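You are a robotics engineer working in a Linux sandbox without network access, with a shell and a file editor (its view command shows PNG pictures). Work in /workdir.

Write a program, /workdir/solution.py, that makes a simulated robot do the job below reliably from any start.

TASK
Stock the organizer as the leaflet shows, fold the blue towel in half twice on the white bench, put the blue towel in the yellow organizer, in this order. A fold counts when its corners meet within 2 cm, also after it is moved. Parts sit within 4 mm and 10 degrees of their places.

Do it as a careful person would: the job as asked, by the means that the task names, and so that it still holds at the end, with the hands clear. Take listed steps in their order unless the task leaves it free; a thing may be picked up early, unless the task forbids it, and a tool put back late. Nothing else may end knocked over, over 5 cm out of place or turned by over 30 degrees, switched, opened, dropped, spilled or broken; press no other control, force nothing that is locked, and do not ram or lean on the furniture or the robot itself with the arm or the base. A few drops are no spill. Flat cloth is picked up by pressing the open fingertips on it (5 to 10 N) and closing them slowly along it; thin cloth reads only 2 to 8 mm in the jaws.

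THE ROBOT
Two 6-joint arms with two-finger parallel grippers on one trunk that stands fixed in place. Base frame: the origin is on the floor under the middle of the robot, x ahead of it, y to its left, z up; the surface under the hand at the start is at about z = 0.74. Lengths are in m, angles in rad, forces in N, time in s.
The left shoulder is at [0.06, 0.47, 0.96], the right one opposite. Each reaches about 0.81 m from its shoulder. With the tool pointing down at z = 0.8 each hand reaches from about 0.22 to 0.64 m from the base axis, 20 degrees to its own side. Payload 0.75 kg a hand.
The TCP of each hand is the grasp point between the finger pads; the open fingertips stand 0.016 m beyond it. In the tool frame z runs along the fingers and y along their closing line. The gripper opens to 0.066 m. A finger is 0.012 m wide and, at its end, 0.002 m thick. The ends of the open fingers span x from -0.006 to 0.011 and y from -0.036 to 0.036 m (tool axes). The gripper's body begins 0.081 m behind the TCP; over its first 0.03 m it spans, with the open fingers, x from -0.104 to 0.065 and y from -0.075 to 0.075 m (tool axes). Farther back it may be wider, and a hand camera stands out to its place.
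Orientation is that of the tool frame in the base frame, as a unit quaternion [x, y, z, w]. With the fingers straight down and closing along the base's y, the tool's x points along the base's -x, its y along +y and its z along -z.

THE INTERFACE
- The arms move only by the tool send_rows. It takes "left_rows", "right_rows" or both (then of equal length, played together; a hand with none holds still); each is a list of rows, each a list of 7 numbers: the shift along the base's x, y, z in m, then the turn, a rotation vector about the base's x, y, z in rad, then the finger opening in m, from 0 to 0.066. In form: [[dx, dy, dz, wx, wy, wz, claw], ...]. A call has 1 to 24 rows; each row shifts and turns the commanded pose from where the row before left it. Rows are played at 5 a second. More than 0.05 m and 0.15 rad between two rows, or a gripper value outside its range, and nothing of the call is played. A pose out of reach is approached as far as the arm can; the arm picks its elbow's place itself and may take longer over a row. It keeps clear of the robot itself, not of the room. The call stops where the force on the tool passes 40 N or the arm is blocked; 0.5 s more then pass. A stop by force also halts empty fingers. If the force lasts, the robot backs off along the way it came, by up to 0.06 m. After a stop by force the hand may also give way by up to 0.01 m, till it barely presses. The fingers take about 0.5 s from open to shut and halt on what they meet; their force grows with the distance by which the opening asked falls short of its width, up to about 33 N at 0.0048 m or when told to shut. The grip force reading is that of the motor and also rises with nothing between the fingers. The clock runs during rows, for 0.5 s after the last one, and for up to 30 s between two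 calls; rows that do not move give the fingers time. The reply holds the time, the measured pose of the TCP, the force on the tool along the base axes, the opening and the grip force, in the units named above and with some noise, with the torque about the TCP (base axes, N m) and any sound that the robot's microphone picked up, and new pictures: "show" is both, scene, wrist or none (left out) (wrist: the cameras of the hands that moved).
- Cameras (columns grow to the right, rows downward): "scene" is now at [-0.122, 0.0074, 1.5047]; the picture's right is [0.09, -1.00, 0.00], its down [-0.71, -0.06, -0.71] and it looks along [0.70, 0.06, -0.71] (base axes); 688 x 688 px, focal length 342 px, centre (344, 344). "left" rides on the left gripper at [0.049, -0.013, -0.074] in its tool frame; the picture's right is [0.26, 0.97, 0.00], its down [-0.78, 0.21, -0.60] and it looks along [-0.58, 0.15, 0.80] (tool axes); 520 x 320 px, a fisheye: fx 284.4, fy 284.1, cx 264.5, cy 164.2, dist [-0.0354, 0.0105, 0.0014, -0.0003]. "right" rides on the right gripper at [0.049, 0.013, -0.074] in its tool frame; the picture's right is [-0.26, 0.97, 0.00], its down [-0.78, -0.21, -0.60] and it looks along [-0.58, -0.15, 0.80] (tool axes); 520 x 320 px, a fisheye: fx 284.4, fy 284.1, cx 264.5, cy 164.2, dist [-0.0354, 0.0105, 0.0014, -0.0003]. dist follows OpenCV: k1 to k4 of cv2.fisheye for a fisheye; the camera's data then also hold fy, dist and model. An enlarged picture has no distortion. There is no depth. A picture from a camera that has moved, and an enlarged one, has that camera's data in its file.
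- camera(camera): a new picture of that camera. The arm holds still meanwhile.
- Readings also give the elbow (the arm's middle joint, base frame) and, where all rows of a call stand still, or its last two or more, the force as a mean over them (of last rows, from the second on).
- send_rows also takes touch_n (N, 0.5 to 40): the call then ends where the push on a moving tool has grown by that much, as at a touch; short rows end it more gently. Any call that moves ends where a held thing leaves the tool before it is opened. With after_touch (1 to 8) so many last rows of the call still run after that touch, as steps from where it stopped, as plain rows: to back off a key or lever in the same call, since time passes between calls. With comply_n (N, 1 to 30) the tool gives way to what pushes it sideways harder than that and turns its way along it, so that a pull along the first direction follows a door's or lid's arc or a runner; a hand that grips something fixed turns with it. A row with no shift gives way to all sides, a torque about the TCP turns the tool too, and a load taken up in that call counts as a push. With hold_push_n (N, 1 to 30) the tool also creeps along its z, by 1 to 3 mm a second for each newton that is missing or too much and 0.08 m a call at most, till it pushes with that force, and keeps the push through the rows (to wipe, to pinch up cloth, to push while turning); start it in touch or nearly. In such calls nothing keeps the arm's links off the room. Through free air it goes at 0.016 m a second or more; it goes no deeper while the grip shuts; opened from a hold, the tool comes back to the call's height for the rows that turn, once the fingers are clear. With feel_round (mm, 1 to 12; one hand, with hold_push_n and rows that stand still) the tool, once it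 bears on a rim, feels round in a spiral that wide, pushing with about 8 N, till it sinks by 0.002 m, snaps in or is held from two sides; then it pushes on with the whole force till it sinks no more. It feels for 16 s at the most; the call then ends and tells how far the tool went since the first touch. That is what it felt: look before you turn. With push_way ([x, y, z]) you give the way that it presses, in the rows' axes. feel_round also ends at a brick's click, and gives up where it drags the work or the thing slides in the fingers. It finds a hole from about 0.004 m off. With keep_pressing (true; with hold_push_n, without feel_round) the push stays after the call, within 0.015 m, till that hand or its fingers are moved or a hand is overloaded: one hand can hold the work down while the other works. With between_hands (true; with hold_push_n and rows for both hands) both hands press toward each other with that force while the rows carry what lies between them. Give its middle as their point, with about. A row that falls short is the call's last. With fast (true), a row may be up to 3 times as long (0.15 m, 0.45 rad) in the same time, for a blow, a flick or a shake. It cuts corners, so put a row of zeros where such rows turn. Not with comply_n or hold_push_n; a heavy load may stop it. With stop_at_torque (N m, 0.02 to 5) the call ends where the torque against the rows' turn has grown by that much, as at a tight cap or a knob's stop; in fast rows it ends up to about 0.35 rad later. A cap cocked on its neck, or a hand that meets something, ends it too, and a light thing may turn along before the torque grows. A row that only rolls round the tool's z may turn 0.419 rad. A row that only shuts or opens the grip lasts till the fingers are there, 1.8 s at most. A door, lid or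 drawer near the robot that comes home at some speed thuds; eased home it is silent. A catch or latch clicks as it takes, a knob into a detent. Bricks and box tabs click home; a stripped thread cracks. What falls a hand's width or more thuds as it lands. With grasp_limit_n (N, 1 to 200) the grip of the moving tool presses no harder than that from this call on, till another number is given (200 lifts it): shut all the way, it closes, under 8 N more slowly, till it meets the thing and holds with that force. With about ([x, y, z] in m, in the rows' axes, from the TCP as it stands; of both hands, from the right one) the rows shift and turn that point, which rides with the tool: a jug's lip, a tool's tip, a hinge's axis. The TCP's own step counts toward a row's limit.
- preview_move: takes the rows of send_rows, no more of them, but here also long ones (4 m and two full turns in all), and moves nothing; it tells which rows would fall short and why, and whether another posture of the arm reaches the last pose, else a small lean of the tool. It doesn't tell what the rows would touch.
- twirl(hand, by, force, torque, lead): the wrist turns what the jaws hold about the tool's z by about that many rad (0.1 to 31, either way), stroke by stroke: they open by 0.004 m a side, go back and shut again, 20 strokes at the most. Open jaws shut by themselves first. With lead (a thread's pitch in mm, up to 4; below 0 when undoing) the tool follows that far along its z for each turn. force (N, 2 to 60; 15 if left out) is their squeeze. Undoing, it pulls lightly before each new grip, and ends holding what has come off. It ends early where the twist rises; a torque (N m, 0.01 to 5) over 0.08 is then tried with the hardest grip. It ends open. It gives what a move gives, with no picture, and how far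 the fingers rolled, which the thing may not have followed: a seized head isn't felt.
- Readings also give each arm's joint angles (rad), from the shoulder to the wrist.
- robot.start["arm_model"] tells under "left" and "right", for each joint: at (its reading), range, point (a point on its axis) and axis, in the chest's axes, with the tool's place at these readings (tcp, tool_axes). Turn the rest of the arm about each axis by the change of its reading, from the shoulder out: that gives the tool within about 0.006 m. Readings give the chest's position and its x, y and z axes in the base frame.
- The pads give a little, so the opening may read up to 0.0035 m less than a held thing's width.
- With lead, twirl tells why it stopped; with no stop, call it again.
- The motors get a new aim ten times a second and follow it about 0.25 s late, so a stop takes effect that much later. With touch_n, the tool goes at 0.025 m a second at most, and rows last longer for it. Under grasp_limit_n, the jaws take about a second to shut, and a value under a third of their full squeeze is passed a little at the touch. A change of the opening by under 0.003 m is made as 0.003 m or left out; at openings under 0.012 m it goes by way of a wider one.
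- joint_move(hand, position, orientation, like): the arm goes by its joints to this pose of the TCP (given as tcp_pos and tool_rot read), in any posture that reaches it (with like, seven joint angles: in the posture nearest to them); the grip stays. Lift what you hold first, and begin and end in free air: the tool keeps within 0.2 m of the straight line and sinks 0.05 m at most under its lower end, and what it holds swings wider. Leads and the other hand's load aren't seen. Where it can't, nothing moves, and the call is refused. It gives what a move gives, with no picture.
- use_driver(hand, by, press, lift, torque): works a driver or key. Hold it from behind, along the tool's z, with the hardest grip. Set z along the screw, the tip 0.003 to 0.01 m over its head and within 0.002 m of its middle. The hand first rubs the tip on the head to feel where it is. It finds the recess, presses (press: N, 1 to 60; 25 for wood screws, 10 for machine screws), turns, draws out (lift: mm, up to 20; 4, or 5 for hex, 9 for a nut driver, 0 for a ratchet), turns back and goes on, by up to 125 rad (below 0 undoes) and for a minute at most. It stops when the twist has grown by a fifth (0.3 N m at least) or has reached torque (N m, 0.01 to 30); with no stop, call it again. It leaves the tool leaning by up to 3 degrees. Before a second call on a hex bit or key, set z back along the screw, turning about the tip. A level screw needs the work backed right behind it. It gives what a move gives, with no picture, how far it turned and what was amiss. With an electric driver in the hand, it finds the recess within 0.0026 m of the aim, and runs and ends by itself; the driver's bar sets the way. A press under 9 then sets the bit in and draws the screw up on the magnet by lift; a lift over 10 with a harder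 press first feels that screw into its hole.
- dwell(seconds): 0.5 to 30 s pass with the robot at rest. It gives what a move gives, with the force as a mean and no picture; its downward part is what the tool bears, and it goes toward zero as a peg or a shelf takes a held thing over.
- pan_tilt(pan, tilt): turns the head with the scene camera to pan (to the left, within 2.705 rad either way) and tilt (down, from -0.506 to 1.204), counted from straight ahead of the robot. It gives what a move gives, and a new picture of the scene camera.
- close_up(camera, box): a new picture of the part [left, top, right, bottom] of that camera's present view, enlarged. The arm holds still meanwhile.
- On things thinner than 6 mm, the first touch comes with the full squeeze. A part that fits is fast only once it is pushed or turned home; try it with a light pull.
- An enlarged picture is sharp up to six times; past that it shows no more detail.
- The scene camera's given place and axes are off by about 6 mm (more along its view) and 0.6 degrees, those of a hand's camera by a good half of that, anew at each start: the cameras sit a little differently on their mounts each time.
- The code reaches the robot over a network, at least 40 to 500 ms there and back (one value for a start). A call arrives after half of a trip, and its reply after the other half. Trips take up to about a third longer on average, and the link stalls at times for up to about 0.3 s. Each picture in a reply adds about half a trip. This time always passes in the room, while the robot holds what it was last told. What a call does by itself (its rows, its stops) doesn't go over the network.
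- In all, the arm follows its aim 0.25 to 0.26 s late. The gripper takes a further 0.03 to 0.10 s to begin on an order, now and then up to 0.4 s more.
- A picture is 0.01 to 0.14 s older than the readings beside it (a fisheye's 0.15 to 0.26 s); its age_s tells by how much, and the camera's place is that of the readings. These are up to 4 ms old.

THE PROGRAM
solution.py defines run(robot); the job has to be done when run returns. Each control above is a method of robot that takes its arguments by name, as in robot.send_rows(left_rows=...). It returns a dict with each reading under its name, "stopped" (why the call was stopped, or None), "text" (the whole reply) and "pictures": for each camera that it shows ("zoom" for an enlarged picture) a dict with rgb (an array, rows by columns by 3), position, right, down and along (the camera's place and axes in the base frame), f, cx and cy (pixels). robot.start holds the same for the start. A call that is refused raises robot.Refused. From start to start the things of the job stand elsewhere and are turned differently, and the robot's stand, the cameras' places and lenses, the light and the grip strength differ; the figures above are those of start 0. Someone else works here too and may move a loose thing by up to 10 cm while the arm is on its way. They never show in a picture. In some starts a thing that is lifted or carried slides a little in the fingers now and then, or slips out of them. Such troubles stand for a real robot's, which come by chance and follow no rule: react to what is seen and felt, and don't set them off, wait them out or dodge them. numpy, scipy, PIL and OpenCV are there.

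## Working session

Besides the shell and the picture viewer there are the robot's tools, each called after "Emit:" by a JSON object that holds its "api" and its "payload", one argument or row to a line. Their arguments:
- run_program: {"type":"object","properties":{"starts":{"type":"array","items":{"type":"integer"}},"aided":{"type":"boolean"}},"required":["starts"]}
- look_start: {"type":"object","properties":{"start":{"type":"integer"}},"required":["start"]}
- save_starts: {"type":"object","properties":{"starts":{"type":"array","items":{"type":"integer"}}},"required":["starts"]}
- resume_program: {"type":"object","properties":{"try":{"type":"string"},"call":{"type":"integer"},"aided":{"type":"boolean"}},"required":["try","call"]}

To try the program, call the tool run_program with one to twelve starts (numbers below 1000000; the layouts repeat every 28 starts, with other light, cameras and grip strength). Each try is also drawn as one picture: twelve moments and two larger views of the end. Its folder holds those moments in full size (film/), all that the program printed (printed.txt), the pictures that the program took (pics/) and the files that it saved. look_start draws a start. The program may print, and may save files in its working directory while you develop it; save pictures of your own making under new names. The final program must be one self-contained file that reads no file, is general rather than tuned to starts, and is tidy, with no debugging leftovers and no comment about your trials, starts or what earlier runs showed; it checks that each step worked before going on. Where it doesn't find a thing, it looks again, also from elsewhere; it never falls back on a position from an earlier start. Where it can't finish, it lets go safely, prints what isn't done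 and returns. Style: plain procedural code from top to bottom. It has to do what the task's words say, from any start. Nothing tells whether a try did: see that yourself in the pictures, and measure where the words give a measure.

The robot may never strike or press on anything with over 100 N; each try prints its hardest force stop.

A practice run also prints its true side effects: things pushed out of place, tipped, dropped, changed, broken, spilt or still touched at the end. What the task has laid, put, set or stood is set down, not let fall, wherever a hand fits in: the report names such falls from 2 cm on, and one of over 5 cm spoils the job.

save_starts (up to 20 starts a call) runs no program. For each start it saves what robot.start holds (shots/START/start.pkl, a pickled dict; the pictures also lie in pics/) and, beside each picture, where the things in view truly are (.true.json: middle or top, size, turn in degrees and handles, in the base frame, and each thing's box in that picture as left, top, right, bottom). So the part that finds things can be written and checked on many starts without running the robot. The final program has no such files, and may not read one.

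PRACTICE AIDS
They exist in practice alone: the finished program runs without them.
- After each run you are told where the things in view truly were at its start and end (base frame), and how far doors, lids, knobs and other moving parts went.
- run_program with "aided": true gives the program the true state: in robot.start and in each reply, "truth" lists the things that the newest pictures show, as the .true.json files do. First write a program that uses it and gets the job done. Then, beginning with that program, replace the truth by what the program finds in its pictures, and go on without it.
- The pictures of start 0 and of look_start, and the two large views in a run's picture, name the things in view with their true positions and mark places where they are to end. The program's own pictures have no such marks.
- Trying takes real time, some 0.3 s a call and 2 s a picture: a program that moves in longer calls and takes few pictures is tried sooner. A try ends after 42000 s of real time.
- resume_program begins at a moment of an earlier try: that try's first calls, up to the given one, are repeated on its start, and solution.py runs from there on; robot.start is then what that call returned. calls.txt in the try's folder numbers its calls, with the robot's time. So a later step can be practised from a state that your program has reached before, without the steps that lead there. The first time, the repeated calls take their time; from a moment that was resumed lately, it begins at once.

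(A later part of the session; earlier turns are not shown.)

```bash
    places = {hand: lying[hand]['point'] + (grips[hand]['held'] - [0, 0.007 if layers == 1 or hand == 'right' else 0]) @ frame for hand in ARM}
    way = unit(places['left'] - places['right'])
    middle = (places['left'] + places['right']) / 2 if layers == 1 else places['left'] + (0.003 - width / 2) * way
    return {hand: middle + SIDE[hand] * width / 2 * way for hand in ARM}


def fold(robot, pair, length, layers):
    """Hangs the towel from these corners, lays half of it down and brings them onto the two that lie. Tells whether it did."""
    grips = take_pair(robot, pair, layers)
    if grips is None:
        return False
    width, level = norm((tips('left') - tips('right'))[:2]) - 0.001, CLOTH + 0.004 * layers
    y = fold_corner()[1] + edge_length(pair) / 2 + 0.01 * layers
    lying = hang_and_lay(robot, width, length - np.mean([grip['held'][1] for grip in grips.values()]), y, 0.01)
    if lying is None or abs(edge_length(lying) - edge_length(pair)) > 0.03:
        lay_rest(robot, lying)
        return False
    if layers == 2: further(robot, lying, width, y)  #dev
    places, ahead = places_on(lying, grips, width, layers), frame_of(lying)[1]
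    yaws = {hand: ARM[hand]['yaw'] + bearing(ahead) for hand in ARM}
    if not lead_cloth(robot, {hand: [[*(places[hand] + more * ahead), level + z, yaws[hand]]
                                     for more, z in ((0.06, 0.07), (0.012, 0.034), (-0.003, 0.016))] for hand in ARM}):
        lay_rest(robot, lying)
        return False
    for hand in ARM:
        camera = hand_view(robot, hand)
        seen = corner_in(camera, lying[hand])
        dump(camera, 'again_' + hand[0]); log('   again', hand, seen is not None and (mm(seen - lying[hand]['point']), nearest_true(at(seen, CLOTH))))
        lying[hand]['point'] = lying[hand]['point'] if seen is None else seen
    places = places_on(lying, grips, width, layers)
    for z in (0.006, 0):
        lead_cloth(robot, {hand: [[*places[hand], level + z, yaws[hand]]] for hand in ARM}, 0.012)
    log('   placed', *[mm(tips(h) - at(places[h], level)) for h in places], nearest_true(tips('left'))); peek(robot, 'low', list(ARM))
    if layers == 1:
        rub(robot, {hand: (min(grip['opening'] + 0.004, OPEN), -1.08 * rot_z(yaws[hand])[:2, :2] @ grip['drift'])
                    for hand, grip in grips.items()}, 7)
        leave_cloth(robot, list(ARM))
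    else:
        let_go(robot, list(ARM), 0.04)
    TOWEL['middle'] = (lying['left']['point'] + lying['right']['point']) / 2 + length / 4 * ahead
    return True


def turn_to(robot, outline, front, goal, place, within=0.25):
    """Shoves the folded towel to a place, with the side that faces the heading front toward the heading goal.
    Returns its outline and that side's heading."""
    for _ in range(3):
        middle, _, _, angle = box_of(outline)
        front += wrap(4 * (angle - front)) / 4
        turn = wrap(goal - front)
        if abs(turn) < within and norm(place - middle) < 0.03:
            break
        if not any(shove(robot, middle, middle + share * (place - middle), turn) for share in (1, 0.7, 0.4, 0)):
            shove(robot, middle, place, 0)
            turn = 0
        outline, front = look_at_towel(robot), front + turn
        log('  TURNED', true_gaps(), box_of(outline))
    return outline, front + wrap(4 * (box_of(outline)[3] - front)) / 4


def fold_again(robot, outline, length):
    """Turns the folded towel so that its open side faces left, and folds it from its near end. Tells whether it did."""
    place = fold_corner() + [length / 2 + 0.012, 0.13]
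    outline, _ = turn_to(robot, outline, 0, -np.pi / 2, place)
    for _ in range(2):
        pair = near_corners(outline)
        snap('turned')
        if pair_grips(pair, 2) is not None and fold(robot, pair, length, 2):
            return True
        outline = look_at_towel(robot)
        if not is_folded(outline, 1):
            break
    return False


def square_corners(robot, outline):
    """Closes the fingers once on the pile of the four corners, which pushes their edges level."""
    corner = near_corners(outline)['left']
    grips = {'left': straddling('left', corner, 0)}
    seen = grips['left'] and corner_in(hover(robot, grips)['left'], corner)
    if seen is not None:
        grips['left']['pose'] = grips['left']['pose'][0] + at(seen - corner['point'], 0), grips['left']['pose'][1]
        press_down(robot, grips)
        rub(robot, {'left': (0, grips['left']['drift'])}, 7); peek(robot, 'squared', ['left'])
        raise_tips(robot, ['left'], 0.006)
        let_go(robot, ['left'], 0.04)


def is_folded(outline, times):
    """Whether the outline is that of the towel folded so many times."""
    _, long, short, _ = box_of(outline)
    sizes = [SIDES / [1, 2], SIDES[::-1] / [1, 2]] if times == 1 else [SIDES[::-1] / 2]
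    over = [np.array([long, short]) - size for size in sizes]
    return area_of(outline) > 0.86 * long * short and any((-0.015 < more).all() and (more < 0.02 + 0.006 * times).all() for more in over)


def open_towel(robot, outline, state):
    """Does one thing toward laying the towel flat: spreads it from two corners, drags it by one or shakes it out."""
    score, pair = best_pair(outline)
    drag = plan_drag(outline, state['drags']) if score < 0.3 * 0.75 ** len(state['drags']) else None
    state['tries'] += 1
    if (state['tries'] > 4 and score < 0.5) or state['tries'] > 7 or (drag is None and score < 0.1):
        snap('shake %.2f' % score)
        shake_out(robot, outline)
        state.update(drags=[], tries=0)
    elif drag is not None:
        snap('drag %.2f' % score, [(drag['corner']['point'], drag['end'])])
        if not drag_towel(robot, drag):
            return
        state['drags'] = [(rot_z(drag['turn'])[:2, :2] @ way, 0.6 * weight) for way, weight in state['drags'] + [(-unit(drag['body']), 1.6)]]
    else:
        snap('pair %.2f' % score, [(pair['right']['point'], pair['left']['point'])])
        if not spread_towel(robot, pair):
            return
        state.update(drags=[], spread=True)
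    TOWEL['missed'].clear()


def fold_towel(robot):
    """Opens the heap and folds the towel twice. Tells whether the folds came out right."""
    state = {'drags': [], 'tries': 0}
    for _ in range(40):
        outline = look_at_towel(robot)
        pair, spread = near_corners(outline), state.pop('spread', False)
        log('LOOK', 'area %.2f' % (area_of(outline) / SIDES.prod()), mm(edge_length(pair)), ['%.0f' % np.degrees(c['angle']) for c in pair.values()], [mm(c['straight']) for c in pair.values()], mm(pair['right']['point']), pair_grips(pair, 1) is not None)
        if (full_edge(pair) is None or area_of(outline) < (0.45 if spread else 0.7) * SIDES.prod()
                or min(min(corner['straight']) for corner in pair.values()) < 0.04 or pair_grips(pair, 1) is None):
            open_towel(robot, outline, state)
            continue
        snap('fold', [(pair['right']['point'], pair['left']['point'])])
        width, length = np.roll(SIDES, full_edge(pair))
        if not fold(robot, pair, length, 1):
            state['spread'] = True
            continue
        outline = look_at_towel(robot)
        snap('F1'); log('FOLD1', true_gaps(), box_of(outline), is_folded(outline, 1))
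        if is_folded(outline, 1) and fold_again(robot, outline, width):
            outline = look_at_towel(robot)
            snap('F2'); log('FOLD2', true_gaps(), box_of(outline), is_folded(outline, 2))
            return finish(robot, outline)  #dev
        state['tries'] = 0
    return False


# ---------------------------------------------------------------- putting the towel away

TRAY, HALF_TRAY = np.array([0.055, 0]), np.array([0.106, 0.123])


def tray_entry():
    """The heading over the tray's nearest free wall, and how far that wall is from the tray's middle."""
    walls = ((-np.pi / 2, HALF_TRAY[1]), (np.pi, HALF_TRAY[0]), (np.pi / 2, HALF_TRAY[1]))
    return min(((wrap(ORGANIZER['pose'][2] + way), half) for way, half in walls), key=lambda wall: abs(wall[0] + np.pi / 2))


def crease_grip(point, front):
    """The grip on the middle of a crease that faces a heading: one finger on the towel, one on the bench. Or None."""
    yaw, opening = wrap(front + np.pi / 2), 0.05
    pose = level_tips('right', at(point - 0.013 * heading(front), CLOTH + 0.001), yaw)
    return pose and {'pose': rolled(pose, yaw, 0.14), 'yaw': yaw, 'opening': opening, 'drift': -opening / 2 * heading(front)}


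def draw_into_tray(robot, outline, front):
    """Takes the folded towel by the crease that faces this heading and draws it over the wall into the tray."""
    middle, way, (entry, half), tray = box_of(outline)[0], heading(front), tray_entry(), on_organizer(TRAY, 0)[:2]
    depth = ((outline - middle) @ way)[np.abs(cross(way, outline - middle)) < 0.01].max()
    grips = {'right': crease_grip(middle + depth * way, front)}
    if grips['right'] is None:
        return False
    hover(robot, grips)
    if not close_on_cloth(robot, grips, 8):
        return False
    peek(robot, 'T1', ['right'])
    stations = ((-half - 0.027, 0.805), (-0.05, 0.8), (0.045, 0.78), (0.045, FLOOR + 0.008))
    lead_cloth(robot, {'right': [[*tips('right')[:2], 0.795, ARM['right']['yaw']]]
                       + [[*(tray + along * heading(entry)), z, entry + np.pi / 2] for along, z in stations]}, 0.02)
    peek(robot, 'T3', ['right'])
    rub(robot, {'right': (0.036, 0.018 * heading(entry))}, 4)
    leave_cloth(robot, ['right'])
    TOWEL['middle'] = tray
    return True


def beyond_tray(outline):
    """How far the outline reaches over the tray's walls."""
    return (np.abs(in_organizer(outline) - TRAY) - HALF_TRAY).max()


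def put_towel_in(robot):
    """Puts the folded towel, whose last crease faces away from the robot, in the tray. Tells whether it lies within the walls."""
    front, outline = 0, look_at_towel(robot)
    for _ in range(6):
        (entry, half), tray, middle = tray_entry(), on_organizer(TRAY, 0)[:2], box_of(outline)[0]
        if beyond_tray(outline) < 0.006:
            return True
        if beyond_tray(middle[None]) < -0.03:
            shove(robot, middle, tray, 0, FLOOR + 0.002)
        else:
            if organizer_gap(outline).min() > -0.02:
                place = tray - (half + 0.125) * heading(entry)
                while crease_grip(place + 0.11 * heading(entry) + [0.02, 0.02], entry) is None and place[0] > 0.4:
                    place = place - [0.01, 0]
                outline, front = turn_to(robot, outline, front, entry, place, 0.2)
                snap('staged')
            draw_into_tray(robot, outline, front + wrap(4 * (box_of(outline)[3] - front)) / 4)
        outline = look_at_towel(robot)
        snap('T', mid=(0.52, -0.15)); log('PUT', true_gaps(), box_of(outline), mm(beyond_tray(outline)))
    return beyond_tray(outline) < 0.006
E
cat > dev/e22.py <<'E'

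VAR = ['']
def pop():
    Q = json.load(open('/workdir/dev/queue.json'))
    if 'mock' not in os.getcwd(): json.dump(Q[1:], open('/workdir/dev/queue.json', 'w'))
    return Q[int(os.environ.get('V', 0))]
def further(robot, lying, width, y):
    if 'far' in VAR[0]:
        x = lying['left']['point'][0]
        lead_edge(robot, [(x + 0.17, 0.08), (x + 0.215, 0.04)], width, y)
        camera = scene_zoom(robot, np.array([x + 0.06, y, CLOTH]), 0.24); dump(camera, 'half'); lying.update(near_corners(towel_outline(camera)))
        log('   further', *[mm(c['point']) for c in lying.values()], true_gaps())
def from_above(robot, outline, tag):
    middle = at(box_of(outline)[0], CLOTH); yaw = bearing(middle - SHOULDER['left']); axes = tool(yaw, -0.3)
    mount = ARM['left']['camera']; position = middle + [0, 0, 0.27] - 0.08 * at(heading(yaw), 0) - axes @ mount['pos']
    while not reaches('left', position, axes) and position[0] > 0.2:
        position = position - 0.01 * at(heading(yaw), 0); axes = rot(-0.035 * at(heading(yaw + np.pi / 2), 0)) @ axes
    move(robot, 'left', position, axes, 0.048, grip=OPEN); dump(hand_view(robot, 'left'), tag + '_above')
def pat(robot, corner, inset, opening, across):
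    yaw = bearing(corner['inward']) + np.pi / 2 * (not across)
    pose = level_tips('left', at(corner['point'] + inset * corner['inward'], CLOTH + 0.004), yaw)
    if pose is None: return log('pat out of reach')
    grips = {'left': {'pose': pose, 'yaw': yaw, 'opening': opening}}
    hover(robot, grips); press_down(robot, grips)
    rub(robot, {'left': (opening + 0.016, (0, 0))}, 7); peek(robot, 'pat', ['left']); leave_cloth(robot, ['left'])
def show(robot, tag):
    outline = look_at_towel(robot); snap(tag); log(tag, true_gaps(), box_of(outline)); return outline
def finish(robot, outline):
    from_above(robot, outline, 'F2')
    if 'pat0' in VAR[0]: pat(robot, near_corners(outline)['left'], 0.022, 0.004, True); outline = show(robot, 'PAT0')
    square_corners(robot, outline); outline = show(robot, 'SQUARED')
    if 'pat1' in VAR[0]: pat(robot, near_corners(outline)['left'], 0.018, 0.004, True); outline = show(robot, 'PAT1')
    log('IN', put_towel_in(robot))
    return True
def run(robot):
    v = VAR[0] = pop(); resumed(robot, '026_start0/top02.pkl' if 'all' in v else '026_start0/top03.pkl'); log('VARIANT', v)
    for h in ARM: ARM[h]['camera'] = mounted(hand_view(robot, h), tcp(h))
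    try:
        if 'all' in v: return fold_towel(robot)
        if fold_again(robot, look_at_towel(robot), 0.297): finish(robot, show(robot, 'F2'))
    except GiveUp as e: log('GIVEUP', e)
E
cat > dev/t22.py <<'E'

_run = run
def rect(x0, y0, x1, y1):
    P = np.array([(x0, y0), (x1, y0), (x1, y1), (x0, y1)])
    return np.vstack([np.linspace(a, b, int(norm(a - b) / 0.002), endpoint=False) for a, b in zip(P, np.roll(P, -1, 0))])
def run(robot):
    global look_at_towel, towel_outline, corner_in
    D = pickle.load(open('/workdir/runs/026_start0/top02.pkl', 'rb')); TOP.update(D['top'])
    import inspect
    S = {'k': 0}
    flat, once, turned, quarter, staged, done = rect(0.29, 0.01, 0.62, 0.305), rect(0.31, 0.0, 0.48, 0.3), rect(0.3, 0.05, 0.6, 0.217), rect(0.31, 0.02, 0.465, 0.19), rect(0.46, -0.06, 0.63, 0.095), rect(0.48, -0.31, 0.65, -0.16)
    def look_at_towel(robot):
        stand_aside(robot); TOWEL['camera'] = D['cam']; names = [f.function for f in inspect.stack()]; S['k'] += 1
        if 'put_towel_in' in names: S['p'] = S.get('p', 0) + 1; return [quarter, staged, done][min(S['p'] - 1, 2)]
        if 'turn_to' in names: return turned
        if 'show' in names or S.get('f2'): return quarter
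        return flat if S['k'] == 1 and 'all' in VAR[0] else once
    def towel_outline(cam):
        if 'fold_again' in [f.function for f in inspect.stack()]: S['f2'] = 1; return quarter
        return once
    corner_in = lambda cam, corner: corner['point'] + 0.002
    _run(robot)
E
echo '["pat1","far pat0","all pat1"]' > dev/queue.json; dev/b.sh e22.py t22.py; for v in 0 1 2; do V=$v python3 dev/mock.py 0 2>&1 | tail -3; done; cut -c1-170 /tmp/mock/999_start0/log.txt | grep -v "down\|TOP"
```

```text
mock ok: calls 11 sim s 20 pics 4
mock ok: calls 11 sim s 20 pics 4
mock ok: calls 1024 sim s 1652 pics 343
0 VARIANT all pat1
4 LOOK area 0.98 [295] ['90', '90'] [[292, 304], [304, 292]] [290, 10] True
8    over left ([2, 2], 'c1[120,-22,22]')
8    over right ([2, 2], 'c1[120,273,22]')
14     closed ('left', 0.002, 'c1[77,24,0]') ('right', 0.002, 'c1[73,225,-14]')
14    held [-46, 43] [48, 47] 
14    held [449, 368, 741, 412, 285, 764, 518, 240, 741, 595, 464, 741] [0.002, 0.002] 
18    hang [449, 368, 741, 412, 285, 764, 518, 240, 741, 595, 464, 741] [] 
22    lying [297] ([310, 300], '90', [292, 160], 'c1[102,-15,22]') ([310, 0], '90', [160, 292], 'c1[102,285,22]') [300] 
24    again left ([2, 2], 'c1[100,-17,22]')
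24    again right ([2, 2], 'c1[100,283,22]')
26    placed [-6, 2, -2] [-6, -5, -24] c1[70,30,20]
26    low [449, 368, 741, 412, 285, 764, 518, 240, 741, 595, 464, 741] [0.002, 0.002] 
35 FOLD1  (array([0.395, 0.15 ]), 0.30000001192092896, 0.16999998688697815, np.float64(1.5707963267948966)) True
46    shoved left [3, 0, -3] [-3, 8, 3] [-0.4  0.4  0.6]
51   TURNED  (array([0.45  , 0.1335]), 0.30000001192092896, 0.16699999570846558, np.float64(3.141592653589793))
51 LOOK area 0.52 [300] ['90', '90'] [[292, 160], [160, 292]] [310, 0] True
56    nip right seen [2, 2] effort 0.00 c1[100,283,22]
62     closed ('right', 0.002, 'c1[90,266,-12]')
65    nip left seen [2, 2] effort 0.00 c1[100,-17,22]
70     closed ('left', 0.002, 'c1[86,-5,2]')
74    hang [449, 368, 741, 412, 285, 764, 518, 240, 741, 595, 464, 741] [] 
78    lying [287] ([310, 300], '90', [292, 160], 'c1[102,-15,22]') ([310, 0], '90', [160, 292], 'c1[102,285,22]') [300] 
87 LOOK area 0.52 [300] ['90', '90'] [[292, 160], [160, 292]] [310, 0] True
91    over left ([2, 2], 'c1[100,-17,22]')
91    over right ([2, 2], 'c1[100,283,22]')
98     closed ('left', 0.002, 'c1[47,38,-1]') ('right', 0.002, 'c1[53,236,-13]')
98    held [-55, 53] [47, 47] 
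98    held [449, 368, 741, 412, 285, 764, 518, 240, 741, 595, 464, 741] [0.002, 0.002] 
102    hang [449, 368, 741, 412, 285, 764, 518, 240, 741, 595, 464, 741] [] 
106    lying [297] ([310, 300], '90', [292, 160], 'c1[102,-15,22]') ([310, 0], '90', [160, 292], 'c1[102,285,22]') [300] 
107    again left ([2, 2], 'c1[100,-17,22]')
107    again right ([2, 2], 'c1[100,283,22]')
110    placed [-6, 2, -3] [-3, 1, 0] c1[60,36,21]
110    low [449, 368, 741, 412, 285, 764, 518, 240, 741, 595, 464, 741] [0.002, 0.002] 
118 FOLD1  (array([0.395, 0.15 ]), 0.30000001192092896, 0.16999998688697815, np.float64(1.5707963267948966)) True
129    shoved left [3, 0, -3] [-4, 8, 3] [-0.4  0.4  0.6]
134   TURNED  (array([0.45  , 0.1335]), 0.30000001192092896, 0.16699999570846558, np.float64(3.141592653589793))
134 LOOK area 0.52 [300] ['90', '90'] [[292, 160], [160, 292]] [310, 0] True
139    nip right seen [2, 2] effort 0.00 c1[100,283,22]
144     closed ('right', 0.002, 'c1[90,266,-12]')
147    nip left seen [2, 2] effort 0.00 c1[100,-17,22]
153     closed ('left', 0.002, 'c1[86,-5,2]')
156    hang [449, 368, 741, 412, 285, 764, 518, 240, 741, 595, 464, 741] [] 
160    lying [287] ([310, 300], '90', [292, 160], 'c1[102,-15,22]') ([310, 0], '90', [160, 292], 'c1[102,285,22]') [300] 
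170 LOOK area 0.52 [300] ['90', '90'] [[292, 160], [160, 292]] [310, 0] True
174    over left ([2, 2], 'c1[100,-17,22]')
174    over right ([2, 2], 'c1[100,283,22]')
180     closed ('left', 0.002, 'c1[47,38,-1]') ('right', 0.002, 'c1[53,236,-13]')
180    held [-55, 53] [47, 47] 
180    held [449, 368, 741, 412, 285, 764, 518, 240, 741, 595, 464, 741] [0.002, 0.002] 
184    hang [449, 368, 741, 412, 285, 764, 518, 240, 741, 595, 464, 741] [] 
188    lying [297] ([310, 300], '90', [292, 160], 'c1[102,-15,22]') ([310, 0], '90', [160, 292], 'c1[102,285,22]') [300] 
190    again left ([2, 2], 'c1[100,-17,22]')
190    again right ([2, 2], 'c1[100,283,22]')
192    placed [-6, 2, -3] [-3, 1, 0] c1[60,36,21]
192    low [449, 368, 741, 412, 285, 764, 518, 240, 741, 595, 464, 741] [0.002, 0.002] 
200 FOLD1  (array([0.395, 0.15 ]), 0.30000001192092896, 0.16999998688697815, np.float64(1.5707963267948966)) True
211    shoved left [3, 0, -3] [-4, 8, 3] [-0.4  0.4  0.6]
216   TURNED  (array([0.45  , 0.1335]), 0.30000001192092896, 0.16699999570846558, np.float64(3.141592653589793))
216 LOOK area 0.52 [300] ['90', '90'] [[292, 160], [160, 292]] [310, 0] True
221    nip right seen [2, 2] effort 0.00 c1[100,283,22]
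227     closed ('right', 0.002, 'c1[90,266,-12]')
230    nip left seen [2, 2] effort 0.00 c1[100,-17,22]
235     closed ('left', 0.002, 'c1[86,-5,2]')
239    hang [449, 368, 741, 412, 285, 764, 518, 240, 741, 595, 464, 741] [] 
243    lying [287] ([310, 300], '90', [292, 160], 'c1[102,-15,22]') ([310, 0], '90', [160, 292], 'c1[102,285,22]') [300] 
252 LOOK area 0.52 [300] ['90', '90'] [[292, 160], [160, 292]] [310, 0] True
256    over left ([2, 2], 'c1[100,-17,22]')
256    over right ([2, 2], 'c1[100,283,22]')
263     closed ('left', 0.002, 'c1[47,38,-1]') ('right', 0.002, 'c1[53,236,-13]')
263    held [-55, 53] [47, 47] 
263    held [449, 368, 741, 412, 285, 764, 518, 240, 741, 595, 464, 741] [0.002, 0.002] 
267    hang [449, 368, 741, 412, 285, 764, 518, 240, 741, 595, 464, 741] [] 
271    lying [297] ([310, 300], '90', [292, 160], 'c1[102,-15,22]') ([310, 0], '90', [160, 292], 'c1[102,285,22]') [300] 
272    again left ([2, 2], 'c1[100,-17,22]')
272    again right ([2, 2], 'c1[100,283,22]')
275    placed [-6, 2, -3] [-3, 1, 0] c1[60,36,21]
275    low [449, 368, 741, 412, 285, 764, 518, 240, 741, 595, 464, 741] [0.002, 0.002] 
283 FOLD1  (array([0.395, 0.15 ]), 0.30000001192092896, 0.16999998688697815, np.float64(1.5707963267948966)) True
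294    shoved left [3, 0, -3] [-4, 8, 3] [-0.4  0.4  0.6]
299   TURNED  (array([0.45  , 0.1335]), 0.30000001192092896, 0.16699999570846558, np.float64(3.141592653589793))
299 LOOK area 0.52 [300] ['90', '90'] [[292, 160], [160, 292]] [310, 0] True
304    nip right seen [2, 2] effort 0.00 c1[100,283,22]
309     closed ('right', 0.002, 'c1[90,266,-12]')
312    nip left seen [2, 2] effort 0.00 c1[100,-17,22]
318     closed ('left', 0.002, 'c1[86,-5,2]')
321    hang [449, 368, 741, 412, 285, 764, 518, 240, 741, 595, 464, 741] [] 
325    lying [287] ([310, 300], '90', [292, 160], 'c1[102,-15,22]') ([310, 0], '90', [160, 292], 'c1[102,285,22]') [300] 
335 LOOK area 0.52 [300] ['90', '90'] [[292, 160], [160, 292]] [310, 0] True
339    over left ([2, 2], 'c1[100,-17,22]')
339    over right ([2, 2], 'c1[100,283,22]')
346     closed ('left', 0.002, 'c1[47,38,-1]') ('right', 0.002, 'c1[53,236,-13]')
346    held [-55, 53] [47, 47] 
346    held [449, 368, 741, 412, 285, 764, 518, 240, 741, 595, 464, 741] [0.002, 0.002] 
349    hang [449, 368, 741, 412, 285, 764, 518, 240, 741, 595, 464, 741] [] 
353    lying [297] ([310, 300], '90', [292, 160], 'c1[102,-15,22]') ([310, 0], '90', [160, 292], 'c1[102,285,22]') [300] 
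355    again left ([2, 2], 'c1[100,-17,22]')
355    again right ([2, 2], 'c1[100,283,22]')
357    placed [-6, 2, -3] [-3, 1, 0] c1[60,36,21]
357    low [449, 368, 741, 412, 285, 764, 518, 240, 741, 595, 464, 741] [0.002, 0.002] 
365 FOLD1  (array([0.395, 0.15 ]), 0.30000001192092896, 0.16999998688697815, np.float64(1.5707963267948966)) True
376    shoved left [3, 0, -3] [-4, 8, 3] [-0.4  0.4  0.6]
382   TURNED  (array([0.45  , 0.1335]), 0.30000001192092896, 0.16699999570846558, np.float64(3.141592653589793))
382 LOOK area 0.52 [300] ['90', '90'] [[292, 160], [160, 292]] [310, 0] True
386    nip right seen [2, 2] effort 0.00 c1[100,283,22]
392     closed ('right', 0.002, 'c1[90,266,-12]')
395    nip left seen [2, 2] effort 0.00 c1[100,-17,22]
401     closed ('left', 0.002, 'c1[86,-5,2]')
404    hang [449, 368, 741, 412, 285, 764, 518, 240, 741, 595, 464, 741] [] 
408    lying [287] ([310, 300], '90', [292, 160], 'c1[102,-15,22]') ([310, 0], '90', [160, 292], 'c1[102,285,22]') [300] 
417 LOOK area 0.52 [300] ['90', '90'] [[292, 160], [160, 292]] [310, 0] True
421    over left ([2, 2], 'c1[100,-17,22]')
421    over right ([2, 2], 'c1[100,283,22]')
428     closed ('left', 0.002, 'c1[47,38,-1]') ('right', 0.002, 'c1[53,236,-13]')
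428    held [-55, 53] [47, 47] 
428    held [449, 368, 741, 412, 285, 764, 518, 240, 741, 595, 464, 741] [0.002, 0.002] 
432    hang [449, 368, 741, 412, 285, 764, 518, 240, 741, 595, 464, 741] [] 
436    lying [297] ([310, 300], '90', [292, 160], 'c1[102,-15,22]') ([310, 0], '90', [160, 292], 'c1[102,285,22]') [300] 
438    again left ([2, 2], 'c1[100,-17,22]')
438    again right ([2, 2], 'c1[100,283,22]')
440    placed [-6, 2, -3] [-3, 1, 0] c1[60,36,21]
440    low [449, 368, 741, 412, 285, 764, 518, 240, 741, 595, 464, 741] [0.002, 0.002] 
448 FOLD1  (array([0.395, 0.15 ]), 0.30000001192092896, 0.16999998688697815, np.float64(1.5707963267948966)) True
459    shoved left [3, 0, -3] [-4, 8, 3] [-0.4  0.4  0.6]
464   TURNED  (array([0.45  , 0.1335]), 0.30000001192092896, 0.16699999570846558, np.float64(3.141592653589793))
464 LOOK area 0.52 [300] ['90', '90'] [[292, 160], [160, 292]] [310, 0] True
469    nip right seen [2, 2] effort 0.00 c1[100,283,22]
475     closed ('right', 0.002, 'c1[90,266,-12]')
477    nip left seen [2, 2] effort 0.00 c1[100,-17,22]
483     closed ('left', 0.002, 'c1[86,-5,2]')
487    hang [449, 368, 741, 412, 285, 764, 518, 240, 741, 595, 464, 741] [] 
490    lying [287] ([310, 300], '90', [292, 160], 'c1[102,-15,22]') ([310, 0], '90', [160, 292], 'c1[102,285,22]') [300] 
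500 LOOK area 0.52 [300] ['90', '90'] [[292, 160], [160, 292]] [310, 0] True
504    over left ([2, 2], 'c1[100,-17,22]')
504    over right ([2, 2], 'c1[100,283,22]')
511     closed ('left', 0.002, 'c1[47,38,-1]') ('right', 0.002, 'c1[53,236,-13]')
511    held [-55, 53] [47, 47] 
511    held [449, 368, 741, 412, 285, 764, 518, 240, 741, 595, 464, 741] [0.002, 0.002] 
514    hang [449, 368, 741, 412, 285, 764, 518, 240, 741, 595, 464, 741] [] 
518    lying [297] ([310, 300], '90', [292, 160], 'c1[102,-15,22]') ([310, 0], '90', [160, 292], 'c1[102,285,22]') [300] 
520    again left ([2, 2], 'c1[100,-17,22]')
520    again right ([2, 2], 'c1[100,283,22]')
523    placed [-6, 2, -3] [-3, 1, 0] c1[60,36,21]
523    low [449, 368, 741, 412, 285, 764, 518, 240, 741, 595, 464, 741] [0.002, 0.002] 
531 FOLD1  (array([0.395, 0.15 ]), 0.30000001192092896, 0.16999998688697815, np.float64(1.5707963267948966)) True
542    shoved left [3, 0, -3] [-4, 8, 3] [-0.4  0.4  0.6]
547   TURNED  (array([0.45  , 0.1335]), 0.30000001192092896, 0.16699999570846558, np.float64(3.141592653589793))
547 LOOK area 0.52 [300] ['90', '90'] [[292, 160], [160, 292]] [310, 0] True
551    nip right seen [2, 2] effort 0.00 c1[100,283,22]
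557     closed ('right', 0.002, 'c1[90,266,-12]')
560    nip left seen [2, 2] effort 0.00 c1[100,-17,22]
566     closed ('left', 0.002, 'c1[86,-5,2]')
569    hang [449, 368, 741, 412, 285, 764, 518, 240, 741, 595, 464, 741] [] 
573    lying [287] ([310, 300], '90', [292, 160], 'c1[102,-15,22]') ([310, 0], '90', [160, 292], 'c1[102,285,22]') [300] 
583 LOOK area 0.52 [300] ['90', '90'] [[292, 160], [160, 292]] [310, 0] True
586    over left ([2, 2], 'c1[100,-17,22]')
586    over right ([2, 2], 'c1[100,283,22]')
594     closed ('left', 0.002, 'c1[47,38,-1]') ('right', 0.002, 'c1[53,236,-13]')
594    held [-55, 53] [47, 47] 
594    held [449, 368, 741, 412, 285, 764, 518, 240, 741, 595, 464, 741] [0.002, 0.002] 
597    hang [449, 368, 741, 412, 285, 764, 518, 240, 741, 595, 464, 741] [] 
601    lying [297] ([310, 300], '90', [292, 160], 'c1[102,-15,22]') ([310, 0], '90', [160, 292], 'c1[102,285,22]') [300] 
603    again left ([2, 2], 'c1[100,-17,22]')
603    again right ([2, 2], 'c1[100,283,22]')
605    placed [-6, 2, -3] [-3, 1, 0] c1[60,36,21]
605    low [449, 368, 741, 412, 285, 764, 518, 240, 741, 595, 464, 741] [0.002, 0.002] 
613 FOLD1  (array([0.395, 0.15 ]), 0.30000001192092896, 0.16999998688697815, np.float64(1.5707963267948966)) True
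624    shoved left [3, 0, -3] [-4, 8, 3] [-0.4  0.4  0.6]
630   TURNED  (array([0.45  , 0.1335]), 0.30000001192092896, 0.16699999570846558, np.float64(3.141592653589793))
630 LOOK area 0.52 [300] ['90', '90'] [[292, 160], [160, 292]] [310, 0] True
634    nip right seen [2, 2] effort 0.00 c1[100,283,22]
640     closed ('right', 0.002, 'c1[90,266,-12]')
643    nip left seen [2, 2] effort 0.00 c1[100,-17,22]
649     closed ('left', 0.002, 'c1[86,-5,2]')
652    hang [449, 368, 741, 412, 285, 764, 518, 240, 741, 595, 464, 741] [] 
656    lying [287] ([310, 300], '90', [292, 160], 'c1[102,-15,22]') ([310, 0], '90', [160, 292], 'c1[102,285,22]') [300] 
665 LOOK area 0.52 [300] ['90', '90'] [[292, 160], [160, 292]] [310, 0] True
669    over left ([2, 2], 'c1[100,-17,22]')
669    over right ([2, 2], 'c1[100,283,22]')
676     closed ('left', 0.002, 'c1[47,38,-1]') ('right', 0.002, 'c1[53,236,-13]')
676    held [-55, 53] [47, 47] 
676    held [449, 368, 741, 412, 285, 764, 518, 240, 741, 595, 464, 741] [0.002, 0.002] 
680    hang [449, 368, 741, 412, 285, 764, 518, 240, 741, 595, 464, 741] [] 
684    lying [297] ([310, 300], '90', [292, 160], 'c1[102,-15,22]') ([310, 0], '90', [160, 292], 'c1[102,285,22]') [300] 
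686    again left ([2, 2], 'c1[100,-17,22]')
686    again right ([2, 2], 'c1[100,283,22]')
688    placed [-6, 2, -3] [-3, 1, 0] c1[60,36,21]
688    low [449, 368, 741, 412, 285, 764, 518, 240, 741, 595, 464, 741] [0.002, 0.002] 
696 FOLD1  (array([0.395, 0.15 ]), 0.30000001192092896, 0.16999998688697815, np.float64(1.5707963267948966)) True
707    shoved left [3, 0, -3] [-4, 8, 3] [-0.4  0.4  0.6]
712   TURNED  (array([0.45  , 0.1335]), 0.30000001192092896, 0.16699999570846558, np.float64(3.141592653589793))
712 LOOK area 0.52 [300] ['90', '90'] [[292, 160], [160, 292]] [310, 0] True
717    nip right seen [2, 2] effort 0.00 c1[100,283,22]
723     closed ('right', 0.002, 'c1[90,266,-12]')
725    nip left seen [2, 2] effort 0.00 c1[100,-17,22]
731     closed ('left', 0.002, 'c1[86,-5,2]')
735    hang [449, 368, 741, 412, 285, 764, 518, 240, 741, 595, 464, 741] [] 
738    lying [287] ([310, 300], '90', [292, 160], 'c1[102,-15,22]') ([310, 0], '90', [160, 292], 'c1[102,285,22]') [300] 
748 LOOK area 0.52 [300] ['90', '90'] [[292, 160], [160, 292]] [310, 0] True
752    over left ([2, 2], 'c1[100,-17,22]')
752    over right ([2, 2], 'c1[100,283,22]')
759     closed ('left', 0.002, 'c1[47,38,-1]') ('right', 0.002, 'c1[53,236,-13]')
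759    held [-55, 53] [47, 47] 
759    held [449, 368, 741, 412, 285, 764, 518, 240, 741, 595, 464, 741] [0.002, 0.002] 
762    hang [449, 368, 741, 412, 285, 764, 518, 240, 741, 595, 464, 741] [] 
766    lying [297] ([310, 300], '90', [292, 160], 'c1[102,-15,22]') ([310, 0], '90', [160, 292], 'c1[102,285,22]') [300] 
768    again left ([2, 2], 'c1[100,-17,22]')
768    again right ([2, 2], 'c1[100,283,22]')
771    placed [-6, 2, -3] [-3, 1, 0] c1[60,36,21]
771    low [449, 368, 741, 412, 285, 764, 518, 240, 741, 595, 464, 741] [0.002, 0.002] 
779 FOLD1  (array([0.395, 0.15 ]), 0.30000001192092896, 0.16999998688697815, np.float64(1.5707963267948966)) True
< truncated lines 216-238 >
...oved left [3, 0, -3] [-4, 8, 3] [-0.4  0.4  0.6]
877   TURNED  (array([0.45  , 0.1335]), 0.30000001192092896, 0.16699999570846558, np.float64(3.141592653589793))
877 LOOK area 0.52 [300] ['90', '90'] [[292, 160], [160, 292]] [310, 0] True
882    nip right seen [2, 2] effort 0.00 c1[100,283,22]
888     closed ('right', 0.002, 'c1[90,266,-12]')
891    nip left seen [2, 2] effort 0.00 c1[100,-17,22]
896     closed ('left', 0.002, 'c1[86,-5,2]')
900    hang [449, 368, 741, 412, 285, 764, 518, 240, 741, 595, 464, 741] [] 
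904    lying [287] ([310, 300], '90', [292, 160], 'c1[102,-15,22]') ([310, 0], '90', [160, 292], 'c1[102,285,22]') [300] 
913 LOOK area 0.52 [300] ['90', '90'] [[292, 160], [160, 292]] [310, 0] True
917    over left ([2, 2], 'c1[100,-17,22]')
917    over right ([2, 2], 'c1[100,283,22]')
924     closed ('left', 0.002, 'c1[47,38,-1]') ('right', 0.002, 'c1[53,236,-13]')
924    held [-55, 53] [47, 47] 
924    held [449, 368, 741, 412, 285, 764, 518, 240, 741, 595, 464, 741] [0.002, 0.002] 
928    hang [449, 368, 741, 412, 285, 764, 518, 240, 741, 595, 464, 741] [] 
932    lying [297] ([310, 300], '90', [292, 160], 'c1[102,-15,22]') ([310, 0], '90', [160, 292], 'c1[102,285,22]') [300] 
933    again left ([2, 2], 'c1[100,-17,22]')
933    again right ([2, 2], 'c1[100,283,22]')
936    placed [-6, 2, -3] [-3, 1, 0] c1[60,36,21]
936    low [449, 368, 741, 412, 285, 764, 518, 240, 741, 595, 464, 741] [0.002, 0.002] 
944 FOLD1  (array([0.395, 0.15 ]), 0.30000001192092896, 0.16999998688697815, np.float64(1.5707963267948966)) True
955    shoved left [3, 0, -3] [-4, 8, 3] [-0.4  0.4  0.6]
960   TURNED  (array([0.45  , 0.1335]), 0.30000001192092896, 0.16699999570846558, np.float64(3.141592653589793))
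960 LOOK area 0.52 [300] ['90', '90'] [[292, 160], [160, 292]] [310, 0] True
965    nip right seen [2, 2] effort 0.00 c1[100,283,22]
970     closed ('right', 0.002, 'c1[90,266,-12]')
973    nip left seen [2, 2] effort 0.00 c1[100,-17,22]
979     closed ('left', 0.002, 'c1[86,-5,2]')
982    hang [449, 368, 741, 412, 285, 764, 518, 240, 741, 595, 464, 741] [] 
986    lying [287] ([310, 300], '90', [292, 160], 'c1[102,-15,22]') ([310, 0], '90', [160, 292], 'c1[102,285,22]') [300] 
996 LOOK area 0.52 [300] ['90', '90'] [[292, 160], [160, 292]] [310, 0] True
1000    over left ([2, 2], 'c1[100,-17,22]')
1000    over right ([2, 2], 'c1[100,283,22]')
1007     closed ('left', 0.002, 'c1[47,38,-1]') ('right', 0.002, 'c1[53,236,-13]')
1007    held [-55, 53] [47, 47] 
1007    held [449, 368, 741, 412, 285, 764, 518, 240, 741, 595, 464, 741] [0.002, 0.002] 
1010    hang [449, 368, 741, 412, 285, 764, 518, 240, 741, 595, 464, 741] [] 
1014    lying [297] ([310, 300], '90', [292, 160], 'c1[102,-15,22]') ([310, 0], '90', [160, 292], 'c1[102,285,22]') [300] 
1016    again left ([2, 2], 'c1[100,-17,22]')
1016    again right ([2, 2], 'c1[100,283,22]')
1018    placed [-6, 2, -3] [-3, 1, 0] c1[60,36,21]
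1018    low [449, 368, 741, 412, 285, 764, 518, 240, 741, 595, 464, 741] [0.002, 0.002] 
1026 FOLD1  (array([0.395, 0.15 ]), 0.30000001192092896, 0.16999998688697815, np.float64(1.5707963267948966)) True
1037    shoved left [3, 0, -3] [-4, 8, 3] [-0.4  0.4  0.6]
1043   TURNED  (array([0.45  , 0.1335]), 0.30000001192092896, 0.16699999570846558, np.float64(3.141592653589793))
1043 LOOK area 0.52 [300] ['90', '90'] [[292, 160], [160, 292]] [310, 0] True
1047    nip right seen [2, 2] effort 0.00 c1[100,283,22]
1053     closed ('right', 0.002, 'c1[90,266,-12]')
1056    nip left seen [2, 2] effort 0.00 c1[100,-17,22]
1062     closed ('left', 0.002, 'c1[86,-5,2]')
1065    hang [449, 368, 741, 412, 285, 764, 518, 240, 741, 595, 464, 741] [] 
1069    lying [287] ([310, 300], '90', [292, 160], 'c1[102,-15,22]') ([310, 0], '90', [160, 292], 'c1[102,285,22]') [300] 
1078 LOOK area 0.52 [300] ['90', '90'] [[292, 160], [160, 292]] [310, 0] True
1082    over left ([2, 2], 'c1[100,-17,22]')
1082    over right ([2, 2], 'c1[100,283,22]')
1089     closed ('left', 0.002, 'c1[47,38,-1]') ('right', 0.002, 'c1[53,236,-13]')
1089    held [-55, 53] [47, 47] 
1089    held [449, 368, 741, 412, 285, 764, 518, 240, 741, 595, 464, 741] [0.002, 0.002] 
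1093    hang [449, 368, 741, 412, 285, 764, 518, 240, 741, 595, 464, 741] [] 
1097    lying [297] ([310, 300], '90', [292, 160], 'c1[102,-15,22]') ([310, 0], '90', [160, 292], 'c1[102,285,22]') [300] 
1099    again left ([2, 2], 'c1[100,-17,22]')
1099    again right ([2, 2], 'c1[100,283,22]')
1101    placed [-6, 2, -3] [-3, 1, 0] c1[60,36,21]
1101    low [449, 368, 741, 412, 285, 764, 518, 240, 741, 595, 464, 741] [0.002, 0.002] 
1109 FOLD1  (array([0.395, 0.15 ]), 0.30000001192092896, 0.16999998688697815, np.float64(1.5707963267948966)) True
1120    shoved left [3, 0, -3] [-4, 8, 3] [-0.4  0.4  0.6]
1125   TURNED  (array([0.45  , 0.1335]), 0.30000001192092896, 0.16699999570846558, np.float64(3.141592653589793))
1125 LOOK area 0.52 [300] ['90', '90'] [[292, 160], [160, 292]] [310, 0] True
1130    nip right seen [2, 2] effort 0.00 c1[100,283,22]
1136     closed ('right', 0.002, 'c1[90,266,-12]')
1138    nip left seen [2, 2] effort 0.00 c1[100,-17,22]
1144     closed ('left', 0.002, 'c1[86,-5,2]')
1148    hang [449, 368, 741, 412, 285, 764, 518, 240, 741, 595, 464, 741] [] 
1151    lying [287] ([310, 300], '90', [292, 160], 'c1[102,-15,22]') ([310, 0], '90', [160, 292], 'c1[102,285,22]') [300] 
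1161 LOOK area 0.52 [300] ['90', '90'] [[292, 160], [160, 292]] [310, 0] True
1165    over left ([2, 2], 'c1[100,-17,22]')
1165    over right ([2, 2], 'c1[100,283,22]')
1172     closed ('left', 0.002, 'c1[47,38,-1]') ('right', 0.002, 'c1[53,236,-13]')
1172    held [-55, 53] [47, 47] 
1172    held [449, 368, 741, 412, 285, 764, 518, 240, 741, 595, 464, 741] [0.002, 0.002] 
1175    hang [449, 368, 741, 412, 285, 764, 518, 240, 741, 595, 464, 741] [] 
1179    lying [297] ([310, 300], '90', [292, 160], 'c1[102,-15,22]') ([310, 0], '90', [160, 292], 'c1[102,285,22]') [300] 
1181    again left ([2, 2], 'c1[100,-17,22]')
1181    again right ([2, 2], 'c1[100,283,22]')
1184    placed [-6, 2, -3] [-3, 1, 0] c1[60,36,21]
1184    low [449, 368, 741, 412, 285, 764, 518, 240, 741, 595, 464, 741] [0.002, 0.002] 
1192 FOLD1  (array([0.395, 0.15 ]), 0.30000001192092896, 0.16999998688697815, np.float64(1.5707963267948966)) True
1203    shoved left [3, 0, -3] [-4, 8, 3] [-0.4  0.4  0.6]
1208   TURNED  (array([0.45  , 0.1335]), 0.30000001192092896, 0.16699999570846558, np.float64(3.141592653589793))
1208 LOOK area 0.52 [300] ['90', '90'] [[292, 160], [160, 292]] [310, 0] True
1212    nip right seen [2, 2] effort 0.00 c1[100,283,22]
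1218     closed ('right', 0.002, 'c1[90,266,-12]')
1221    nip left seen [2, 2] effort 0.00 c1[100,-17,22]
1227     closed ('left', 0.002, 'c1[86,-5,2]')
1230    hang [449, 368, 741, 412, 285, 764, 518, 240, 741, 595, 464, 741] [] 
1234    lying [287] ([310, 300], '90', [292, 160], 'c1[102,-15,22]') ([310, 0], '90', [160, 292], 'c1[102,285,22]') [300] 
1244 LOOK area 0.52 [300] ['90', '90'] [[292, 160], [160, 292]] [310, 0] True
1247    over left ([2, 2], 'c1[100,-17,22]')
1247    over right ([2, 2], 'c1[100,283,22]')
1254     closed ('left', 0.002, 'c1[47,38,-1]') ('right', 0.002, 'c1[53,236,-13]')
1254    held [-55, 53] [47, 47] 
1254    held [449, 368, 741, 412, 285, 764, 518, 240, 741, 595, 464, 741] [0.002, 0.002] 
1258    hang [449, 368, 741, 412, 285, 764, 518, 240, 741, 595, 464, 741] [] 
1262    lying [297] ([310, 300], '90', [292, 160], 'c1[102,-15,22]') ([310, 0], '90', [160, 292], 'c1[102,285,22]') [300] 
1264    again left ([2, 2], 'c1[100,-17,22]')
1264    again right ([2, 2], 'c1[100,283,22]')
1266    placed [-6, 2, -3] [-3, 1, 0] c1[60,36,21]
1266    low [449, 368, 741, 412, 285, 764, 518, 240, 741, 595, 464, 741] [0.002, 0.002] 
1274 FOLD1  (array([0.395, 0.15 ]), 0.30000001192092896, 0.16999998688697815, np.float64(1.5707963267948966)) True
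1285    shoved left [3, 0, -3] [-4, 8, 3] [-0.4  0.4  0.6]
1290   TURNED  (array([0.45  , 0.1335]), 0.30000001192092896, 0.16699999570846558, np.float64(3.141592653589793))
1290 LOOK area 0.52 [300] ['90', '90'] [[292, 160], [160, 292]] [310, 0] True
1295    nip right seen [2, 2] effort 0.00 c1[100,283,22]
1301     closed ('right', 0.002, 'c1[90,266,-12]')
1304    nip left seen [2, 2] effort 0.00 c1[100,-17,22]
1309     closed ('left', 0.002, 'c1[86,-5,2]')
1313    hang [449, 368, 741, 412, 285, 764, 518, 240, 741, 595, 464, 741] [] 
1317    lying [287] ([310, 300], '90', [292, 160], 'c1[102,-15,22]') ([310, 0], '90', [160, 292], 'c1[102,285,22]') [300] 
1326 LOOK area 0.52 [300] ['90', '90'] [[292, 160], [160, 292]] [310, 0] True
1330    over left ([2, 2], 'c1[100,-17,22]')
1330    over right ([2, 2], 'c1[100,283,22]')
1337     closed ('left', 0.002, 'c1[47,38,-1]') ('right', 0.002, 'c1[53,236,-13]')
1337    held [-55, 53] [47, 47] 
1337    held [449, 368, 741, 412, 285, 764, 518, 240, 741, 595, 464, 741] [0.002, 0.002] 
1341    hang [449, 368, 741, 412, 285, 764, 518, 240, 741, 595, 464, 741] [] 
1345    lying [297] ([310, 300], '90', [292, 160], 'c1[102,-15,22]') ([310, 0], '90', [160, 292], 'c1[102,285,22]') [300] 
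1346    again left ([2, 2], 'c1[100,-17,22]')
1346    again right ([2, 2], 'c1[100,283,22]')
1349    placed [-6, 2, -3] [-3, 1, 0] c1[60,36,21]
1349    low [449, 368, 741, 412, 285, 764, 518, 240, 741, 595, 464, 741] [0.002, 0.002] 
1357 FOLD1  (array([0.395, 0.15 ]), 0.30000001192092896, 0.16999998688697815, np.float64(1.5707963267948966)) True
1368    shoved left [3, 0, -3] [-4, 8, 3] [-0.4  0.4  0.6]
1373   TURNED  (array([0.45  , 0.1335]), 0.30000001192092896, 0.16699999570846558, np.float64(3.141592653589793))
1373 LOOK area 0.52 [300] ['90', '90'] [[292, 160], [160, 292]] [310, 0] True
1378    nip right seen [2, 2] effort 0.00 c1[100,283,22]
1383     closed ('right', 0.002, 'c1[90,266,-12]')
1386    nip left seen [2, 2] effort 0.00 c1[100,-17,22]
1392     closed ('left', 0.002, 'c1[86,-5,2]')
1395    hang [449, 368, 741, 412, 285, 764, 518, 240, 741, 595, 464, 741] [] 
1399    lying [287] ([310, 300], '90', [292, 160], 'c1[102,-15,22]') ([310, 0], '90', [160, 292], 'c1[102,285,22]') [300] 
1409 LOOK area 0.52 [300] ['90', '90'] [[292, 160], [160, 292]] [310, 0] True
1413    over left ([2, 2], 'c1[100,-17,22]')
1413    over right ([2, 2], 'c1[100,283,22]')
1420     closed ('left', 0.002, 'c1[47,38,-1]') ('right', 0.002, 'c1[53,236,-13]')
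1420    held [-55, 53] [47, 47] 
1420    held [449, 368, 741, 412, 285, 764, 518, 240, 741, 595, 464, 741] [0.002, 0.002] 
1423    hang [449, 368, 741, 412, 285, 764, 518, 240, 741, 595, 464, 741] [] 
1427    lying [297] ([310, 300], '90', [292, 160], 'c1[102,-15,22]') ([310, 0], '90', [160, 292], 'c1[102,285,22]') [300] 
1429    again left ([2, 2], 'c1[100,-17,22]')
1429    again right ([2, 2], 'c1[100,283,22]')
1431    placed [-6, 2, -3] [-3, 1, 0] c1[60,36,21]
1431    low [449, 368, 741, 412, 285, 764, 518, 240, 741, 595, 464, 741] [0.002, 0.002] 
1439 FOLD1  (array([0.395, 0.15 ]), 0.30000001192092896, 0.16999998688697815, np.float64(1.5707963267948966)) True
1450    shoved left [3, 0, -3] [-4, 8, 3] [-0.4  0.4  0.6]
1456   TURNED  (array([0.45  , 0.1335]), 0.30000001192092896, 0.16699999570846558, np.float64(3.141592653589793))
1456 LOOK area 0.52 [300] ['90', '90'] [[292, 160], [160, 292]] [310, 0] True
1460    nip right seen [2, 2] effort 0.00 c1[100,283,22]
1466     closed ('right', 0.002, 'c1[90,266,-12]')
1469    nip left seen [2, 2] effort 0.00 c1[100,-17,22]
1475     closed ('left', 0.002, 'c1[86,-5,2]')
1478    hang [449, 368, 741, 412, 285, 764, 518, 240, 741, 595, 464, 741] [] 
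1482    lying [287] ([310, 300], '90', [292, 160], 'c1[102,-15,22]') ([310, 0], '90', [160, 292], 'c1[102,285,22]') [300] 
1491 LOOK area 0.52 [300] ['90', '90'] [[292, 160], [160, 292]] [310, 0] True
1495    over left ([2, 2], 'c1[100,-17,22]')
1495    over right ([2, 2], 'c1[100,283,22]')
1502     closed ('left', 0.002, 'c1[47,38,-1]') ('right', 0.002, 'c1[53,236,-13]')
1502    held [-55, 53] [47, 47] 
1502    held [449, 368, 741, 412, 285, 764, 518, 240, 741, 595, 464, 741] [0.002, 0.002] 
1506    hang [449, 368, 741, 412, 285, 764, 518, 240, 741, 595, 464, 741] [] 
1510    lying [297] ([310, 300], '90', [292, 160], 'c1[102,-15,22]') ([310, 0], '90', [160, 292], 'c1[102,285,22]') [300] 
1512    again left ([2, 2], 'c1[100,-17,22]')
1512    again right ([2, 2], 'c1[100,283,22]')
1514    placed [-6, 2, -3] [-3, 1, 0] c1[60,36,21]
1514    low [449, 368, 741, 412, 285, 764, 518, 240, 741, 595, 464, 741] [0.002, 0.002] 
1522 FOLD1  (array([0.395, 0.15 ]), 0.30000001192092896, 0.16999998688697815, np.float64(1.5707963267948966)) True
1533    shoved left [3, 0, -3] [-4, 8, 3] [-0.4  0.4  0.6]
1538   TURNED  (array([0.45  , 0.1335]), 0.30000001192092896, 0.16699999570846558, np.float64(3.141592653589793))
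1538 LOOK area 0.52 [300] ['90', '90'] [[292, 160], [160, 292]] [310, 0] True
1543    nip right seen [2, 2] effort 0.00 c1[100,283,22]
1549     closed ('right', 0.002, 'c1[90,266,-12]')
1551    nip left seen [2, 2] effort 0.00 c1[100,-17,22]
1557     closed ('left', 0.002, 'c1[86,-5,2]')
1561    hang [449, 368, 741, 412, 285, 764, 518, 240, 741, 595, 464, 741] [] 
1564    lying [287] ([310, 300], '90', [292, 160], 'c1[102,-15,22]') ([310, 0], '90', [160, 292], 'c1[102,285,22]') [300] 
1574 LOOK area 0.52 [300] ['90', '90'] [[292, 160], [160, 292]] [310, 0] True
1578    over left ([2, 2], 'c1[100,-17,22]')
1578    over right ([2, 2], 'c1[100,283,22]')
1585     closed ('left', 0.002, 'c1[47,38,-1]') ('right', 0.002, 'c1[53,236,-13]')
1585    held [-55, 53] [47, 47] 
1585    held [449, 368, 741, 412, 285, 764, 518, 240, 741, 595, 464, 741] [0.002, 0.002] 
1588    hang [449, 368, 741, 412, 285, 764, 518, 240, 741, 595, 464, 741] [] 
1592    lying [297] ([310, 300], '90', [292, 160], 'c1[102,-15,22]') ([310, 0], '90', [160, 292], 'c1[102,285,22]') [300] 
1594    again left ([2, 2], 'c1[100,-17,22]')
1594    again right ([2, 2], 'c1[100,283,22]')
1597    placed [-6, 2, -3] [-3, 1, 0] c1[60,36,21]
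1597    low [449, 368, 741, 412, 285, 764, 518, 240, 741, 595, 464, 741] [0.002, 0.002] 
1605 FOLD1  (array([0.395, 0.15 ]), 0.30000001192092896, 0.16999998688697815, np.float64(1.5707963267948966)) True
1616    shoved left [3, 0, -3] [-4, 8, 3] [-0.4  0.4  0.6]
1621   TURNED  (array([0.45  , 0.1335]), 0.30000001192092896, 0.16699999570846558, np.float64(3.141592653589793))
1621 LOOK area 0.52 [300] ['90', '90'] [[292, 160], [160, 292]] [310, 0] True
1625    nip right seen [2, 2] effort 0.00 c1[100,283,22]
1631     closed ('right', 0.002, 'c1[90,266,-12]')
1634    nip left seen [2, 2] effort 0.00 c1[100,-17,22]
1640     closed ('left', 0.002, 'c1[86,-5,2]')
1643    hang [449, 368, 741, 412, 285, 764, 518, 240, 741, 595, 464, 741] [] 
1647    lying [287] ([310, 300], '90', [292, 160], 'c1[102,-15,22]') ([310, 0], '90', [160, 292], 'c1[102,285,22]') [300] 
```

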